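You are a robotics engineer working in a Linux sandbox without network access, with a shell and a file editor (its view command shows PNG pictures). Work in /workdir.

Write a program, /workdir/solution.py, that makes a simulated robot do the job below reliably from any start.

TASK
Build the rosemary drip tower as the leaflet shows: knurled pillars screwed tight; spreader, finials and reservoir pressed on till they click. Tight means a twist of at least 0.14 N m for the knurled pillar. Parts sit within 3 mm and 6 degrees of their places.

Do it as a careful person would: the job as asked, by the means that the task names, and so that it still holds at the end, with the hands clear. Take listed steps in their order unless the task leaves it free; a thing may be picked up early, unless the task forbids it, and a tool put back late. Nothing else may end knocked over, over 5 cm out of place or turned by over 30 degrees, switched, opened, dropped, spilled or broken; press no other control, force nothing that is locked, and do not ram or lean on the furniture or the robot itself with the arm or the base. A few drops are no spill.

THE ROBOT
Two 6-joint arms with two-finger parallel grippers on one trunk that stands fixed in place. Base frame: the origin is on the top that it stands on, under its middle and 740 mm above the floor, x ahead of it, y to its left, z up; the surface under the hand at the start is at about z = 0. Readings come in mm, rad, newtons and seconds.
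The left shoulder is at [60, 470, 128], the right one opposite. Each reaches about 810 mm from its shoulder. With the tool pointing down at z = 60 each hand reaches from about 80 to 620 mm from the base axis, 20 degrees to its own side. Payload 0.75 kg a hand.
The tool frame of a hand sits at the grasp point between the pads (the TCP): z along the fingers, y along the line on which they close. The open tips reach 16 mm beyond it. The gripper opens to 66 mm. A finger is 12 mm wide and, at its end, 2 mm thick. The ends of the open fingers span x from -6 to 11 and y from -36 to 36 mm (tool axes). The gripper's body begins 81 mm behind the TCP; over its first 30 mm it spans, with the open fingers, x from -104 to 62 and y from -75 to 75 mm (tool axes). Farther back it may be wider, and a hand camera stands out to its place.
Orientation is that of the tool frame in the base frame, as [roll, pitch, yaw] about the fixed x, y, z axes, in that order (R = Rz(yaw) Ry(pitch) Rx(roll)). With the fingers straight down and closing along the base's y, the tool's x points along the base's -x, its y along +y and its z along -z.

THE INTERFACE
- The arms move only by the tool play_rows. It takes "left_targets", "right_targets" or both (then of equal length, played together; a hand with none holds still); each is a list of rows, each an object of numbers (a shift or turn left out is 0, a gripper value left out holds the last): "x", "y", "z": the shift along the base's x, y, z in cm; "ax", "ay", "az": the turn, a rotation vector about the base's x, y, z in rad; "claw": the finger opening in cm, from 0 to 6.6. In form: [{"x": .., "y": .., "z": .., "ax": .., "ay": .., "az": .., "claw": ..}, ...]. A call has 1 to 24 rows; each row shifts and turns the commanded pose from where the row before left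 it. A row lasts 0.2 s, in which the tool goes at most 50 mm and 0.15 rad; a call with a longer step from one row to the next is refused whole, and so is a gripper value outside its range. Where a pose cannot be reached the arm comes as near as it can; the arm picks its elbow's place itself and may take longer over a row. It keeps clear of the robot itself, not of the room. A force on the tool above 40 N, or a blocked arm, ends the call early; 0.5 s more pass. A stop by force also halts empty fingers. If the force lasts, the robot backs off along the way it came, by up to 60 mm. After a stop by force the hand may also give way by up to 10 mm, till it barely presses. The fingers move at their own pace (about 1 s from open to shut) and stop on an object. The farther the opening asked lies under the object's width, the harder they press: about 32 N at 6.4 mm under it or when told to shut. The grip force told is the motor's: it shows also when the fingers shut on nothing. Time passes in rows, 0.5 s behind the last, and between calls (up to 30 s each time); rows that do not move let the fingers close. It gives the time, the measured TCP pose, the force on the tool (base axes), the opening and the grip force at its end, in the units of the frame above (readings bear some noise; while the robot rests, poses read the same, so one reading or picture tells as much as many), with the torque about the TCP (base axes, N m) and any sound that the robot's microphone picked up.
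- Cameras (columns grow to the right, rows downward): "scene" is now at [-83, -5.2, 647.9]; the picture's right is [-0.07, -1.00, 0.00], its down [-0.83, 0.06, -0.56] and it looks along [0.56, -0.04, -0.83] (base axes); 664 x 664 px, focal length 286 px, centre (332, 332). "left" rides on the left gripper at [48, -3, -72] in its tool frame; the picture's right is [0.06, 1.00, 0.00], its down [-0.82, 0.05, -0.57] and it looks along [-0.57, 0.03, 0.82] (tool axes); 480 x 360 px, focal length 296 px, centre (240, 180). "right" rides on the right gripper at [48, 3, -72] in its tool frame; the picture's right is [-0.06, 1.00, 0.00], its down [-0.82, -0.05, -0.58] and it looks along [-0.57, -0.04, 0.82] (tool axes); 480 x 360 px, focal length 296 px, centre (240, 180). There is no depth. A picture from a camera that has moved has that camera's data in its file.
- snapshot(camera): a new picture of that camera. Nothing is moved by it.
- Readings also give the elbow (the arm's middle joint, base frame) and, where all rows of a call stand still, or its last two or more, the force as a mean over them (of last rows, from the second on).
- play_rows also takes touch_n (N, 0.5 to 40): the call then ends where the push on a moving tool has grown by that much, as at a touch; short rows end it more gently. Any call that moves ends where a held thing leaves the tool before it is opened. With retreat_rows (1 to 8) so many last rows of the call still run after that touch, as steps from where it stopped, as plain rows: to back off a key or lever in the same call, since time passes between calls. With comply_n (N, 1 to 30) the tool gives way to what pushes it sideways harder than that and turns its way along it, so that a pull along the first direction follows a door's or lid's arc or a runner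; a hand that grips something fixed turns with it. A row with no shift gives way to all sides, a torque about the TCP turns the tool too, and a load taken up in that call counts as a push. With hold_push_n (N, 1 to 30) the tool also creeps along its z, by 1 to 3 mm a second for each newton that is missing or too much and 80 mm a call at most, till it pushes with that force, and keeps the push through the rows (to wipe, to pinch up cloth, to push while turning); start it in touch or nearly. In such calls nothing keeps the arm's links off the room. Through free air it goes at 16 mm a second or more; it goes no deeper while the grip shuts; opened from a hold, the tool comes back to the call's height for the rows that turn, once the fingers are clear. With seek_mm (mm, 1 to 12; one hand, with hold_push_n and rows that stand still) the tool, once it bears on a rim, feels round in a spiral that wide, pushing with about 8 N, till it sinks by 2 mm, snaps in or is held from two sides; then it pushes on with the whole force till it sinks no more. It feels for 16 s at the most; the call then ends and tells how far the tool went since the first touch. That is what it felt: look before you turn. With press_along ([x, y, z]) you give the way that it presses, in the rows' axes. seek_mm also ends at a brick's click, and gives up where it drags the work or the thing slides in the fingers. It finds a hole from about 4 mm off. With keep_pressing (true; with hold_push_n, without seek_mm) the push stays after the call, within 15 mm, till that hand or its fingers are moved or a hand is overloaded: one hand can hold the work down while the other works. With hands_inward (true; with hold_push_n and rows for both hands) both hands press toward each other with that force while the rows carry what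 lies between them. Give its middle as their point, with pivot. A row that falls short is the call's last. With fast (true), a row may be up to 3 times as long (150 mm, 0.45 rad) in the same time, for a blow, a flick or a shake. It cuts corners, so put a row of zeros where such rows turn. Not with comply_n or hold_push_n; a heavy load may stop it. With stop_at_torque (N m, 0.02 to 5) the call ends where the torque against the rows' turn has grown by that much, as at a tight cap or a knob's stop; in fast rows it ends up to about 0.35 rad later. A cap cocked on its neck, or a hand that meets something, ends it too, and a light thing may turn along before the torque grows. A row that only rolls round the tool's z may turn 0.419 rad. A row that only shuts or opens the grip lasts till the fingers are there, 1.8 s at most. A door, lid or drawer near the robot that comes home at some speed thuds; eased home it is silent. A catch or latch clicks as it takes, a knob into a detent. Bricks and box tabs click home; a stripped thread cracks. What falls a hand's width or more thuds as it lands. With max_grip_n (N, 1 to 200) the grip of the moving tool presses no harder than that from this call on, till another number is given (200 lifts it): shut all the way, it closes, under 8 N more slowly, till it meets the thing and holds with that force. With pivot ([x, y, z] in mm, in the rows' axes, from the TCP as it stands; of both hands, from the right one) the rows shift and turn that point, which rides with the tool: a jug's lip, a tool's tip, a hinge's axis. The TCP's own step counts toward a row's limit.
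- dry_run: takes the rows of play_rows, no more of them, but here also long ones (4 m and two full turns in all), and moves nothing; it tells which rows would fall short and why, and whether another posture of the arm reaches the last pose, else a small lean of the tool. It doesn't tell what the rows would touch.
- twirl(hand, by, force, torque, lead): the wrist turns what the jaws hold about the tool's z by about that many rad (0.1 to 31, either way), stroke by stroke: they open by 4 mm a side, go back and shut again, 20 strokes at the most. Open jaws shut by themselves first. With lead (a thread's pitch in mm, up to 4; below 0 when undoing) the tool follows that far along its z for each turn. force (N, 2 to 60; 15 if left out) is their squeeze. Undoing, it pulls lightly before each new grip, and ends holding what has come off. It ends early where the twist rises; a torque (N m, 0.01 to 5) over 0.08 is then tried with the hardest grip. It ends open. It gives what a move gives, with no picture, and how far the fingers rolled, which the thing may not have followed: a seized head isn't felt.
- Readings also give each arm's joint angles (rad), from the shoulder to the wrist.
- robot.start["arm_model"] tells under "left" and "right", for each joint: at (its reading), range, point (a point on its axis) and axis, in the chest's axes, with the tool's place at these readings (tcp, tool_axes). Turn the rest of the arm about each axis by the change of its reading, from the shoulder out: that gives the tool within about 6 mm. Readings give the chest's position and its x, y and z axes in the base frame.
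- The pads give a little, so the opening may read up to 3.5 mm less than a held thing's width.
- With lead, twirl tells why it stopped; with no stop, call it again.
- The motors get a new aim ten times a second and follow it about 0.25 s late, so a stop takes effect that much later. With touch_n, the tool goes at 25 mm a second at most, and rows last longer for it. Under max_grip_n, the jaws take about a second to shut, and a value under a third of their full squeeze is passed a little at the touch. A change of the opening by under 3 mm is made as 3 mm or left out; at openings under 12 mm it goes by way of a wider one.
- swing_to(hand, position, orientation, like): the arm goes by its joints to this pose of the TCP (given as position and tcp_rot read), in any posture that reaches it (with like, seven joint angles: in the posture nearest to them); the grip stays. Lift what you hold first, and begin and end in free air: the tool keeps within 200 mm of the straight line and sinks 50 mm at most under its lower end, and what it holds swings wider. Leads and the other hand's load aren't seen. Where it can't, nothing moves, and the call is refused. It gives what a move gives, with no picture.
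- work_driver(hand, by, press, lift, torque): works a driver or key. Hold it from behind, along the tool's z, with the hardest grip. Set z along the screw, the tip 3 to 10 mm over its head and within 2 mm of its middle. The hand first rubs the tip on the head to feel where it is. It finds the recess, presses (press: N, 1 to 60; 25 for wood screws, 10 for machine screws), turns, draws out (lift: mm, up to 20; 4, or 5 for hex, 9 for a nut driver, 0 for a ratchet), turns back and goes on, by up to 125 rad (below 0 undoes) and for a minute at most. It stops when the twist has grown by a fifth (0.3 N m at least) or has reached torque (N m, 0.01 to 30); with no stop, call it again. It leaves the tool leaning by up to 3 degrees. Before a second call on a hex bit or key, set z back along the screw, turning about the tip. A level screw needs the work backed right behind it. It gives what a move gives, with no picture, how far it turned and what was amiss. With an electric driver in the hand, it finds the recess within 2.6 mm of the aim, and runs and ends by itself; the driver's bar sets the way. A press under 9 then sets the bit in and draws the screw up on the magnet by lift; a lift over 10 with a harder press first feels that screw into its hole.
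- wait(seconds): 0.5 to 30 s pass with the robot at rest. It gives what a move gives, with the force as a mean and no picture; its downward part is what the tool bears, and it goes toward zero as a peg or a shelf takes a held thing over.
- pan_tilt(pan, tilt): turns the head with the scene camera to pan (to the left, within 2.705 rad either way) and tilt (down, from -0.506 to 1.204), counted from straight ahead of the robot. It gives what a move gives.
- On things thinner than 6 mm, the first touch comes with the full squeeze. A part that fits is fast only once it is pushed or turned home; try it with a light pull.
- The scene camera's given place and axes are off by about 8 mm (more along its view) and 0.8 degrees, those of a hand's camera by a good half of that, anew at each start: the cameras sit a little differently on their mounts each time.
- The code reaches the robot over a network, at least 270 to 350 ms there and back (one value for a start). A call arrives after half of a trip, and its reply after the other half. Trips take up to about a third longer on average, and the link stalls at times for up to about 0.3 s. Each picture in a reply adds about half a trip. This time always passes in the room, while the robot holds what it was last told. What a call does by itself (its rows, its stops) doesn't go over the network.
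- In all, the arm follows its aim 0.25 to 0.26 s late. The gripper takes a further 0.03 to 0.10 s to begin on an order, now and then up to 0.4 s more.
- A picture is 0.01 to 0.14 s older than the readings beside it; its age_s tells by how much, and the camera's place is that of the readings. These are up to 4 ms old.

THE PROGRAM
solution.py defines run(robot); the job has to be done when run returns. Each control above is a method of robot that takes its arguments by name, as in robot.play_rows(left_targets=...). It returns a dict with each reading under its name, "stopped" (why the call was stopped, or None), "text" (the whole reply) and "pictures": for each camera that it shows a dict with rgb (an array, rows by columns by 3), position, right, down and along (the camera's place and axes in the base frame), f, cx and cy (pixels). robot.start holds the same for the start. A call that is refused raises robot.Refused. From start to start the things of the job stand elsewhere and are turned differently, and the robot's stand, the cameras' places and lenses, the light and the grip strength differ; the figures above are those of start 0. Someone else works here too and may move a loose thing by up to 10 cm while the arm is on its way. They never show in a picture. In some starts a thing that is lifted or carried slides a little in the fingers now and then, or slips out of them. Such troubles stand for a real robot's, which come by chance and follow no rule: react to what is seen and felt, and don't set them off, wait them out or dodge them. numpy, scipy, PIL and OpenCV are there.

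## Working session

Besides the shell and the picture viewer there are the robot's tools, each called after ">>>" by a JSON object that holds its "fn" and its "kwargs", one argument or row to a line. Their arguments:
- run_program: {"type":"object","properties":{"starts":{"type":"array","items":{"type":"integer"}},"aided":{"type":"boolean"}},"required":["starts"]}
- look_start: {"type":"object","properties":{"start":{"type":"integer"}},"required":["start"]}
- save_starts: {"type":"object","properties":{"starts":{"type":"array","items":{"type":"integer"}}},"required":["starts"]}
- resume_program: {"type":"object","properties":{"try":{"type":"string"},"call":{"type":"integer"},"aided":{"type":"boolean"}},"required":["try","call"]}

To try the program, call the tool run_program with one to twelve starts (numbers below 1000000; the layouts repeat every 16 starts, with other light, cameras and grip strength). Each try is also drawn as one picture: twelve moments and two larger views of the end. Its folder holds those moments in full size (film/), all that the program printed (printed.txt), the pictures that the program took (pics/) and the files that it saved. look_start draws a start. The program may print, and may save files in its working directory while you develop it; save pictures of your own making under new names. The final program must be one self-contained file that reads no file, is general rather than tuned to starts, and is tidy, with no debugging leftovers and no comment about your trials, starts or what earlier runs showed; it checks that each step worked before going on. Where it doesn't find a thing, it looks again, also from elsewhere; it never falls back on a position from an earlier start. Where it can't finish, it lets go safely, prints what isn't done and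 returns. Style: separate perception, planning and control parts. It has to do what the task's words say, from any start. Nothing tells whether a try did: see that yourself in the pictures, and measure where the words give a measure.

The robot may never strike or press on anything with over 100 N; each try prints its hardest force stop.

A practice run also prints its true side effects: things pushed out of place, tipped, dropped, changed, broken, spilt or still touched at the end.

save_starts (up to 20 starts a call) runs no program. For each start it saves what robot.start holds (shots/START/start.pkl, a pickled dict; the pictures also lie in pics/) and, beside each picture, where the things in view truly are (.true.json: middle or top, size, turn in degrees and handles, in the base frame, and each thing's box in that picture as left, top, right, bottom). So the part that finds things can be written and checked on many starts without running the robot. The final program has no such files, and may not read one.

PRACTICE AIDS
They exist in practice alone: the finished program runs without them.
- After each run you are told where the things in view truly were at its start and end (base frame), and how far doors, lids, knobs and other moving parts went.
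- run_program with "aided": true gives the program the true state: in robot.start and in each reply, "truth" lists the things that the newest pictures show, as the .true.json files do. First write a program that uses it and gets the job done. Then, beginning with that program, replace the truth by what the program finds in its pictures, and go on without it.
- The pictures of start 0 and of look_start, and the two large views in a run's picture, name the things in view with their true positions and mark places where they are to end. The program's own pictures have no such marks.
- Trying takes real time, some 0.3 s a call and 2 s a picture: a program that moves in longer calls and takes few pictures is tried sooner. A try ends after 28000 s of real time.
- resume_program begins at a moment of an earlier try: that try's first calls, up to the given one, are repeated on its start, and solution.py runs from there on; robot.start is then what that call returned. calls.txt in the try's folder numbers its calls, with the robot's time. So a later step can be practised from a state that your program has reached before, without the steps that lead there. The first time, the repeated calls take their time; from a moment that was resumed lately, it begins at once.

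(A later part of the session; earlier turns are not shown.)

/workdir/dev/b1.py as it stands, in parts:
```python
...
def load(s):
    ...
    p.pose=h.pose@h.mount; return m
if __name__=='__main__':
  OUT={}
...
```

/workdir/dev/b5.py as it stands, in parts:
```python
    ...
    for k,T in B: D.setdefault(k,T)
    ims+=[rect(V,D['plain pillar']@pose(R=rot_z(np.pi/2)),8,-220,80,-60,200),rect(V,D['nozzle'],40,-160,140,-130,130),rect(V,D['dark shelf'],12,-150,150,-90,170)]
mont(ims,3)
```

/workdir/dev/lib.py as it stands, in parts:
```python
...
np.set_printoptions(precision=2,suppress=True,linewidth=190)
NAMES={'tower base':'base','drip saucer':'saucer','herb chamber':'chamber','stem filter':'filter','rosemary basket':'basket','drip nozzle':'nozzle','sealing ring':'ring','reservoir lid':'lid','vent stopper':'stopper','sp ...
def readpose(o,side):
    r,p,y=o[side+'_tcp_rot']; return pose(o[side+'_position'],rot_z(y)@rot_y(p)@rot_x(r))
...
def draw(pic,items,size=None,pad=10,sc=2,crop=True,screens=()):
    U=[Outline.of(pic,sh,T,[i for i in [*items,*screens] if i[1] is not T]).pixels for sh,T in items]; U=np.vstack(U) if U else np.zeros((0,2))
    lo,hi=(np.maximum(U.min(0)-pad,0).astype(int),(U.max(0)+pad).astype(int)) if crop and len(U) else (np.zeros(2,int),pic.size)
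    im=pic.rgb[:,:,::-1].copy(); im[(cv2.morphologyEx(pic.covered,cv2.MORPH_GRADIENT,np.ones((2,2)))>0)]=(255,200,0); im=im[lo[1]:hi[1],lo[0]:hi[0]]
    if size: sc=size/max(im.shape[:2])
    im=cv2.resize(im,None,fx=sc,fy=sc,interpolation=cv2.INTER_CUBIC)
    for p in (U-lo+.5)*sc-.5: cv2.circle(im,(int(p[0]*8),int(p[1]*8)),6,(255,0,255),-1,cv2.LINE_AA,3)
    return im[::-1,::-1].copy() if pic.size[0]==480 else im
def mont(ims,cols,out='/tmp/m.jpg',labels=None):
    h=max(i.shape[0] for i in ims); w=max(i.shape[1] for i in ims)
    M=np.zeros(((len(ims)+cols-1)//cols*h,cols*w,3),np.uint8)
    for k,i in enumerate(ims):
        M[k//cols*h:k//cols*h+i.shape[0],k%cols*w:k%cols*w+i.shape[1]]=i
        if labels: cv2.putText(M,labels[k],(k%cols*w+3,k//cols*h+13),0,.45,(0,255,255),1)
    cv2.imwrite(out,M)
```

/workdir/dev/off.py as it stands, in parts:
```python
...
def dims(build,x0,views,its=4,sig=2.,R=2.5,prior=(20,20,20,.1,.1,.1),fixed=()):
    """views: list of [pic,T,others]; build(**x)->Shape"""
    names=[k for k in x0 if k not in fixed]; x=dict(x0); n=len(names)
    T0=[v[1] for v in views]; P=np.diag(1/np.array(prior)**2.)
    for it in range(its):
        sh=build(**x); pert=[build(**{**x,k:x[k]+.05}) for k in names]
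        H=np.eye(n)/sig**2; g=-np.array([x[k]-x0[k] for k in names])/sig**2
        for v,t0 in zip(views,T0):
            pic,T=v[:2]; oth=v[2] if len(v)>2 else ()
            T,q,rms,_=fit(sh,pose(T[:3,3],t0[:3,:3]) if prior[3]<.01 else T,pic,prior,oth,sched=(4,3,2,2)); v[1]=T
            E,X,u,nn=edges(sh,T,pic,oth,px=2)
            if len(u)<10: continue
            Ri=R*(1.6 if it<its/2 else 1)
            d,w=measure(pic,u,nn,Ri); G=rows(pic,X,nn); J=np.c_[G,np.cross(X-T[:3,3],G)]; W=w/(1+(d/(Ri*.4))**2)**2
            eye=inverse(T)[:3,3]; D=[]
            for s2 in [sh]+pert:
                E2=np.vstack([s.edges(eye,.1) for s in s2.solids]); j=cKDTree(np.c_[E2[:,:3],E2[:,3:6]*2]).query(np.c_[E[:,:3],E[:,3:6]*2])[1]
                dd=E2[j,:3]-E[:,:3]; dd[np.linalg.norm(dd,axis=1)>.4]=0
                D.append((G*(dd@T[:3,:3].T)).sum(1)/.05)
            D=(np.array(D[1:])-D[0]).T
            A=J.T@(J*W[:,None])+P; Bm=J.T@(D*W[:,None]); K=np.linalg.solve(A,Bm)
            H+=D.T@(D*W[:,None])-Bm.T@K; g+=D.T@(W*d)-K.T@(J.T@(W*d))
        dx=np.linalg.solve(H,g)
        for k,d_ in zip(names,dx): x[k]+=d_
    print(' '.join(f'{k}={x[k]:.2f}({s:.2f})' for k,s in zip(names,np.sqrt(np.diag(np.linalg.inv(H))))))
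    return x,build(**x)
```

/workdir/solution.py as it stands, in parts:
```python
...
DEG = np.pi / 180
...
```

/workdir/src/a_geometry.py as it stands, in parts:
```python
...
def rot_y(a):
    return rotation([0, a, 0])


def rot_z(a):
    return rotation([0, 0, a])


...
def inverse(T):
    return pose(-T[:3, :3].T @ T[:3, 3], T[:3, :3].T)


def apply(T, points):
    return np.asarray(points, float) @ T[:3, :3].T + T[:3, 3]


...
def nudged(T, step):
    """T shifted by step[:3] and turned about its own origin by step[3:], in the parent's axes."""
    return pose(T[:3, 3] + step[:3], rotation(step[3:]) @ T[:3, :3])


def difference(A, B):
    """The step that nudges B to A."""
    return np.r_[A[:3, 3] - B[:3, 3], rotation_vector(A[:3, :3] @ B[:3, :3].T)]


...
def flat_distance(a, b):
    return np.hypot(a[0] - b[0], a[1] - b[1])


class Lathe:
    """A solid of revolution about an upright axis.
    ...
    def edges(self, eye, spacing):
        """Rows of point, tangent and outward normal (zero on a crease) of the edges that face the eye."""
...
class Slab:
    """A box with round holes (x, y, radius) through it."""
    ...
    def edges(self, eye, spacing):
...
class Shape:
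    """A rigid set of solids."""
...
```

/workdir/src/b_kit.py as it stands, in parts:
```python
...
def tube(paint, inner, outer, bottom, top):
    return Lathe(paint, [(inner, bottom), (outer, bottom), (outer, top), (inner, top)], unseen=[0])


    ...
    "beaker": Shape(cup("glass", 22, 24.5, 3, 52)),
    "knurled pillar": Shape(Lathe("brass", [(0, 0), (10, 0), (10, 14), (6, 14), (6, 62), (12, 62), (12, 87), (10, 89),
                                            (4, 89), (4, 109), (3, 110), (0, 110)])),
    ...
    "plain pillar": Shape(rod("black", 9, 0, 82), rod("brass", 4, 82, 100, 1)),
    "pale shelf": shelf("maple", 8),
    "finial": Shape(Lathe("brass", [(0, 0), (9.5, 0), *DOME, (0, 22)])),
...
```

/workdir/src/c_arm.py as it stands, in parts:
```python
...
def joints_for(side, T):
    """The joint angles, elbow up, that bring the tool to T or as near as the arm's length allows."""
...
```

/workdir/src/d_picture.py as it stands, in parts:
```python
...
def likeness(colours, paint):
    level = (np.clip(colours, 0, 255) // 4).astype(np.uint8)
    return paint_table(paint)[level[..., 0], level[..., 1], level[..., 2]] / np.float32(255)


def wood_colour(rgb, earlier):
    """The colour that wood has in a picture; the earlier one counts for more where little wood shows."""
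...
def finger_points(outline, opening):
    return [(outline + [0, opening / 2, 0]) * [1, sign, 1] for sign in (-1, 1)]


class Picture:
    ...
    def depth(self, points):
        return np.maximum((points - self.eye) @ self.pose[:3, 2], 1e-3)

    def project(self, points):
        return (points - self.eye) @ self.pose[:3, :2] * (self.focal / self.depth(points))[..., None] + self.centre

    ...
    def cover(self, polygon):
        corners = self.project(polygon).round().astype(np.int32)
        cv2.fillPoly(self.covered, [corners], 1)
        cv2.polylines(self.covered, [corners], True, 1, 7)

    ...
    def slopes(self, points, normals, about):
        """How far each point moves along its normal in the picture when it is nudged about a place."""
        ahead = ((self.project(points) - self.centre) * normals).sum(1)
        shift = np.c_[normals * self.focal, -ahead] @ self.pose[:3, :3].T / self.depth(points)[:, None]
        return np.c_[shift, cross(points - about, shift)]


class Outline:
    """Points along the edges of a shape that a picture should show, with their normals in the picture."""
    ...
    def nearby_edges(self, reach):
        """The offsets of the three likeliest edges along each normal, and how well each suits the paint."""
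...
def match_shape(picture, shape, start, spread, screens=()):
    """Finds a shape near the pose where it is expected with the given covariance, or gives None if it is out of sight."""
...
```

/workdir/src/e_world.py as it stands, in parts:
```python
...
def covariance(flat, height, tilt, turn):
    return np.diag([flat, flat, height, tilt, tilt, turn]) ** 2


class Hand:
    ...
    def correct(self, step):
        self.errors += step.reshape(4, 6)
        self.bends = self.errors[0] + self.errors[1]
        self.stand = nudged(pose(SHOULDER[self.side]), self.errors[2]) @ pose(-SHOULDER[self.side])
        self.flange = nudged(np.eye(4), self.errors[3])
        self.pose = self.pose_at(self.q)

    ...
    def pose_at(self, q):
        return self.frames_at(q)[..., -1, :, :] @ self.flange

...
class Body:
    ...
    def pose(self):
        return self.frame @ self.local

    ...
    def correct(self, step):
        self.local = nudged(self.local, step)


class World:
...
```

View /tmp/m.jpg

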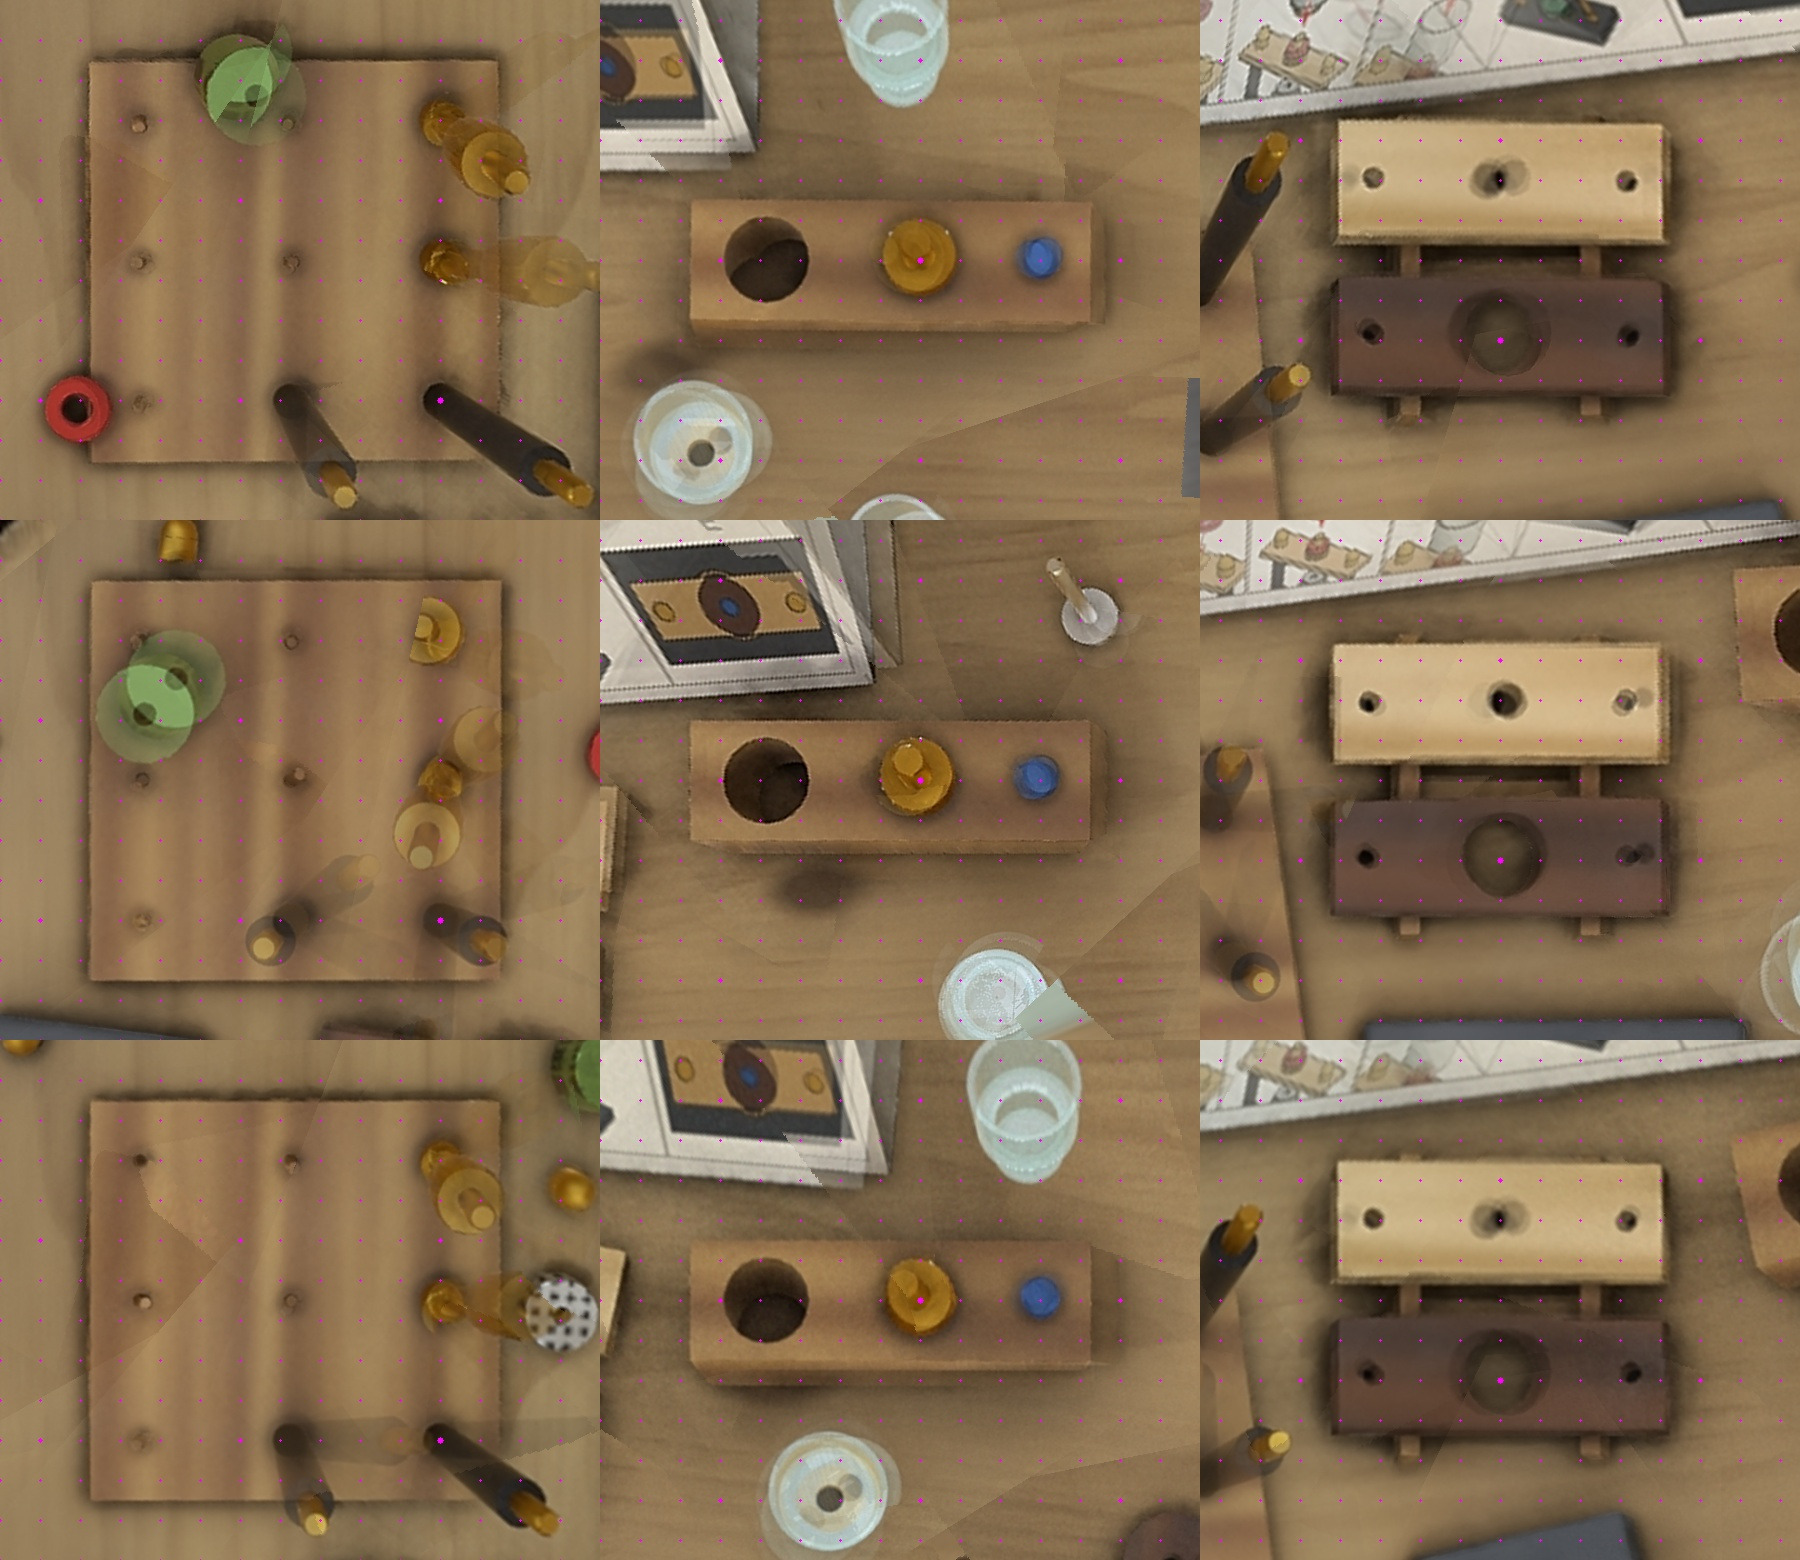

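```bash
cd /workdir
cat > dev/b6.py <<'E'
from lib import *
from scipy.optimize import least_squares
ims=[]
for s in (0,1,2,4,5,7,9,10,11,12,14,15):
    e=pickle.load(open(f'runs/012_start{s}/log.pkl','rb'))[1]; p=Picture(e['pic'],wood_colour(e['pic']['rgb'],WOOD))
    m=(likeness(p.rgb,'paper')>.5).astype('u1'); m=ndimage.binary_fill_holes(cv2.morphologyEx(m,cv2.MORPH_CLOSE,np.ones((5,5)))); lab,n=ndimage.label(m)
    u=p.project(np.array([560,0,120.])).astype(int); c=max(cv2.findContours((lab==lab[u[1],u[0]]).astype('u1'),0,1)[0],key=len); c=cv2.convexHull(c)
    for eps in range(2,30):
        q=cv2.approxPolyDP(c,eps,True)[:,0]
        if len(q)<=4: break
    q=q[np.argsort(q[:,1])]; q=np.r_[sorted(q[:2],key=lambda a:a[0]),sorted(q[2:],key=lambda a:a[0])]
    def f(x):
        T=pose([x[0],x[1],0],rot_z(x[2])@rot_y(x[3])); return (p.project(apply(T,[[0,x[4]/2,x[5]],[0,-x[4]/2,x[5]],[0,x[4]/2,0],[0,-x[4]/2,0]]))-q).ravel()
    r=least_squares(f,[520,0,0,.4,390,270]); print(s,r.x*[1,1,57.3,57.3,1,1],abs(r.fun).max().round(1))
    if s in(5,14): ims.append(cv2.resize(p.rgb[60:560,:,::-1],None,fx=1.35,fy=1.35))
mont(ims,2)
E
python3 dev/b6.py
cat > dev/b7.py <<'E'
from lib import *
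from scipy.spatial import cKDTree
W=World()
for k,(e,m) in pickle.load(open('/tmp/h0.pkl','rb')).items(): h=W.hands[k]; e[1]=0; h.correct(e.ravel()); h.mount=m
V=[]
for run in ('003','011','004'):
    for e in pickle.load(open(f'runs/{run}_start0/log.pkl','rb')):
        if e['pic']['rgb'].shape[1]!=480 or run=='004' and e['tag'][:3]!='cal': continue
        h=W.hands[e['side']]; p=Picture(e['pic'],wood_colour(e['pic']['rgb'],WOOD)); p.pose=h.mount
        for poly in finger_points(FINGER_COVER,e['read'][h.side+'_width']): p.cover(poly)
        p.pose=h.pose_at(joints_for(h.side,readpose(e['read'],h.side)))@h.mount; p.tag=run+e['tag']; V.append(p)
V0,B=pickle.load(open('/tmp/v0.pkl','rb')); V+=V0
B+=[('reservoir',pose([357,-205,0])),('spreader',pose([176,286,0])),('knurled pillar',pose([438,216,8])),('ring',pose([256.5,148,6.3],rot_y(-.39)))]
RACK=(Shape(Slab('beech',(-115,-30,0),(85,30,40))),pose([451,-316,0],rot_z(-np.pi/2)))
def dims(kind,build,x0,far=300,its=5,sig=1.5,prior=covariance(1,.7,.003,.004),**fixed):
    T0=dict(B[::-1])[kind]; names=list(x0); x=dict(x0,**fixed); n=len(names); scr=[(SHAPES[k],T) for k,T in B if T is not T0 and flat_distance(T[:,3],T0[:,3])<220]+[RACK]
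    if kind in('reservoir','spreader','ring'):
        M=[match_shape(p,build(**x),T0,covariance(4,.3 if kind!='ring' else 1,.003 if kind!='ring' else .1,0),scr) for p in V if p.depth(T0[:3,3])<far]
        T0=nudged(T0,np.median([difference(m.pose,T0) for m in M if m and m.share>.7],0)); print(T0[:3,3],T0[:3,2])
    for it in range(its):
        sh=build(**x); pert=[build(**{**x,k:x[k]+.05}) for k in names]; H=np.eye(n)/sig**2; g=-np.array([x[k]-x0[k] for k in names])/sig**2; used=[]
        for p in V:
            if not 50<p.depth(T0[:3,3])<far or kind=='saucer' and p.tag[:3]=='011': continue
            m=match_shape(p,sh,T0,prior,scr)
            if not m or m.share<.5 or m.support<.3: continue
            T=m.pose; used.append((p,T,m)); o=Outline.of(p,sh,T,scr); wd=1.6 if it<2 else .9; off,me=o.nearby_edges(wd*2.5); w=me*np.exp(-(off/wd)**2/2); w/=w.sum(1,keepdims=True)+.2; Wt=w.sum(1)/3; d=(w*off).sum(1)/np.maximum(w.sum(1),1e-9)
            J=p.slopes(o.points,o.normals,T[:3,3]); eye=apply(inverse(T),p.eye); E=apply(inverse(T),o.points); D=[]
            for s2 in [sh]+pert:
                E2=np.vstack([s.edges(eye,.15) for s in s2.solids]); j=cKDTree(E2[:,:3]).query(E)[1]; dd=E2[j,:3]-E; dd[np.linalg.norm(dd,axis=1)>.4]=0; D.append((J[:,:3]*(dd@T[:3,:3].T)).sum(1)/.05)
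            D=(np.array(D[1:])-D[0]).T; A=J.T*Wt@J+np.linalg.inv(prior); Bm=J.T*Wt@D; K=np.linalg.solve(A,Bm)
            H+=D.T*Wt@D-Bm.T@K; g+=D.T@(Wt*d)-K.T@(J.T@(Wt*d)-np.linalg.solve(prior,difference(T,T0)))
        for k,d_ in zip(names,np.linalg.solve(H,g)): x[k]+=d_
    print(kind,len(used),'sup %.2f'%np.mean([u[2].support for u in used]),np.mean([difference(u[1],T0)[:3] for u in used],0),' '.join(f'{k}={x[k]:.2f}'+('?' if s>.3 else '') for k,s in zip(names,np.sqrt(np.diag(np.linalg.inv(H))))))
    used.sort(key=lambda u:u[0].depth(T0[:3,3])/u[2].share**2); IM.extend(draw(p,[(build(**x),T)],size=300,screens=scr) for p,T,m in used[:2])
IM=[]
L=lambda pa,o,u=():Shape(Lathe(pa,o,unseen=u))
JOBS=dict(
 saucer=lambda:dims('saucer',lambda a,b,h:Shape(cup('green',a,b,4,h)),dict(a=25.8,b=29,h=14)),
 beaker=lambda:dims('beaker',lambda a,b,h:Shape(cup('glass',a,b,3,h)),dict(a=22,b=24.5,h=52)),
 knurled=lambda:dims('knurled pillar',lambda a,b,c,d,e,f,g,k,p,h:L('brass',[(0,0),(a,0),(a,b),(c,b),(c,d),(e,d),(e,f-1),(k,f),(p,f),(p,h-g),(p-g,h),(0,h)]),dict(a=10,b=14,c=6,d=62,e=12,f=89,g=1,k=11,p=4,h=110)),
 chamber=lambda:dims('chamber',lambda t,a,b,c,d,e,h:L('glass',[(0,0),(t,0),(b-2,a),(b,a),(b,c),(d,c),(d,h),(e,h),(e,32),(16.5,32),(16.5,10),(0,10)],[2,4,8,9,10]),dict(t=3,a=7,b=19,c=29,d=26,e=23.5,h=62)),
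 filter=lambda:dims('filter',lambda a,b,c,g,h:L('steel',[(0,0),(a,0),(a,b),(c,b),(c,h-g),(c-g,h),(0,h)]),dict(a=15.5,b=5,c=4,g=1,h=70)),
 basket=lambda:dims('basket',lambda a,b,h:Shape(tube('leaf',a,b,0,h)),dict(a=5,b=21.5,h=37)),
 spreader=lambda:dims('spreader',lambda a,b,h:Shape(tube('mesh',a,b,0,h)),dict(a=4.5,b=18.5,h=10)),
 ring=lambda:dims('ring',lambda a,b,h:Shape(tube('red',a,b,0,h)),dict(a=8,b=16,h=8)),
 plain=lambda:dims('plain pillar',lambda a,b,c,g,h:Shape(rod('black',a,0,b),rod('brass',c,b,h,g)),dict(a=9,b=82,c=4,g=1,h=100)),
 reservoir=lambda:dims('reservoir',lambda a,b,c,d,h:Shape(tube('brass',7.5,a,0,b),Lathe('glass',[(7.5,b),(c,b),(c,h),(d,h),(d,b+3),(7.5,b+3)],unseen=[0,4,5])),dict(a=18,b=11,c=27.5,d=25,h=57)),
 lid=lambda:dims('lid',lambda a,b,c,d,h:L('walnut',[(a,0),(b,0),(b,c),(d,c),(d,h),(a,h)],[0]),dict(a=5.5,b=24,c=7,d=28,h=15)),
 nozzle=lambda:dims('nozzle',lambda a,b,c,d,g,h:L('brass',[(0,0),(7,8),(7,a),(b,a),(b,c),(d,c),(d,h-g),(d-g,h),(0,h)]),dict(a=18,b=17.5,c=28,d=7,g=1,h=47)),
 stopper=lambda:dims('stopper',lambda a,b,g,h:L('blue',[(0,0),(5,0),(5,a),(b,a),(b,h-g),(b-g,h),(0,h)]),dict(a=12,b=9,g=1.5,h=25)),
 finial=lambda:dims('finial',lambda a,b,h:L('brass',[(0,0),(a,0),*[(a*np.cos(t),b+(h-b)*np.sin(t)) for t in np.arange(6)*15*DEG],(0,h)]),dict(a=9.5,b=12.5,h=22)),
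 dark=lambda:dims('dark shelf',lambda a,b,c,d,s,h:Shape(Slab('walnut',(-a,-b,0),(a,b,h),[(0,0,c),(-s,0,d),(s,0,d)])),dict(a=85,b=28,c=20,d=5,s=68,h=8)),
 pale=lambda:dims('pale shelf',lambda a,b,c,d,s,h:Shape(Slab('maple',(-a,-b,0),(a,b,h),[(0,0,c),(-s,0,d),(s,0,d)])),dict(a=85,b=28,c=8,d=5,s=68,h=8),far=340),
 base=lambda:dims('base',lambda a,b,h,c,d,e,r,t,s:Shape(Slab('slate',(-a,-b,0),(a,b,h)),tube('brass',c,d,20,e),*[rod('steel',r,20,t,1.5,(x,0)) for x in(-s,s)]),dict(a=94,b=54,h=19.9,c=30.2,d=33.7,e=24.4,r=3.8,t=33.8,s=68),far=240,its=3))
if __name__=='__main__':
    for k in sys.argv[2:]: JOBS[k]()
    mont(IM,6,sys.argv[1])
E
(python3 dev/b7.py /tmp/m1.jpg saucer beaker knurled chamber filter basket spreader ring plain > /tmp/o1 2>&1 & python3 dev/b7.py /tmp/m2.jpg reservoir lid nozzle stopper finial dark pale base > /tmp/o2 2>&1; wait); cat /tmp/o1 /tmp/o2
```

```text
0 [532.06  -5.64  -1.56  29.58 418.81 298.78] 0.2
1 [533.35  -2.97   0.53  30.09 426.26 299.99] 0.7
2 [ 504.07 -107.11    0.97   28.97  431.39  304.86] 0.2
4 [517.54  36.2    0.72  30.42 405.89 290.41] 0.2
5 [488.03 -67.94  -0.75  30.56 423.91 302.32] 0.4
7 [466.43  36.47   0.26  29.48 415.31 298.68] 0.3
9 [531.91  -9.44  -0.79  28.67 422.88 303.18] 0.3
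10 [514.7  -21.8    1.    29.35 407.64 291.49] 0.4
11 [514.8  -35.84   0.13  31.11 417.26 299.77] 0.3
12 [509.09 -69.56  -0.59  29.33 407.77 293.01] 0.4
14 [459.36  17.09   0.22  32.94 414.1  294.22] 0.6
15 [533.91  -3.79   0.75  29.71 428.01 299.32] 2.1
saucer 10 sup 0.75 [-0.12  0.44  0.44] a=25.53 b=28.88 h=12.68
beaker 6 sup 0.76 [0.65 0.7  0.8 ] a=21.69 b=24.58 h=51.19
knurled pillar 8 sup 0.75 [ 0.15 -0.07  0.15] a=10.23 b=15.00 c=6.82 d=61.42 e=11.97 f=88.41 g=1.30? k=10.92? p=4.29 h=110.53?
chamber 8 sup 0.74 [ 0.38 -0.5   0.32] t=-0.12? a=10.30? b=19.98 c=32.63? d=26.08 e=22.83 h=62.37
filter 20 sup 0.67 [0.18 0.4  0.26] a=15.77 b=4.80 c=4.05 g=1.92? h=69.47?
basket 4 sup 0.76 [ 0.32 -0.14  0.36] a=5.04 b=21.38 h=37.13
[175.82 285.43  -0.17] [ 0. -0.  1.]
spreader 6 sup 0.69 [-0.02  0.47 -0.01] a=4.72 b=17.87 h=9.95
[256.78 147.75   5.6 ] [-0.38  0.01  0.92]
ring 20 sup 0.87 [-0.32  0.02  0.15] a=8.06 b=15.93 h=7.84
plain pillar 3 sup 0.90 [ 0.29 -0.05  0.02] a=8.84 b=82.00? c=4.34 g=1.14? h=100.06?
[ 358.81 -204.21    0.04] [-0. -0.  1.]
reservoir 14 sup 0.82 [0.19 0.27 0.07] a=18.34 b=12.48 c=28.00 d=25.08 h=55.04
lid 4 sup 0.65 [0.05 0.36 0.16] a=5.65 b=22.59? c=7.81? d=28.00 h=15.35?
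nozzle 10 sup 0.74 [ 0.08 -0.65  0.04] a=17.88? b=17.28 c=28.18? d=7.30 g=1.63? h=47.55?
stopper 10 sup 0.74 [-0.27 -0.46  0.17] a=13.01? b=8.83 g=1.89? h=25.99?
finial 16 sup 0.81 [-0.4   0.13 -0.1 ] a=9.33 b=12.30? h=21.56
dark shelf 20 sup 0.81 [-0.48 -0.03 -0.01] a=84.84 b=27.86 c=20.65 d=5.16 s=67.97 h=7.77
pale shelf 7 sup 0.84 [0.14 0.02 0.15] a=84.89? b=27.84 c=8.61 d=5.01 s=67.97? h=8.03
base 8 sup 0.77 [0.26 0.05 0.45] a=94.39 b=54.57 h=18.78 c=30.35 d=33.84 e=24.11 r=3.78 t=33.12 s=68.30
```

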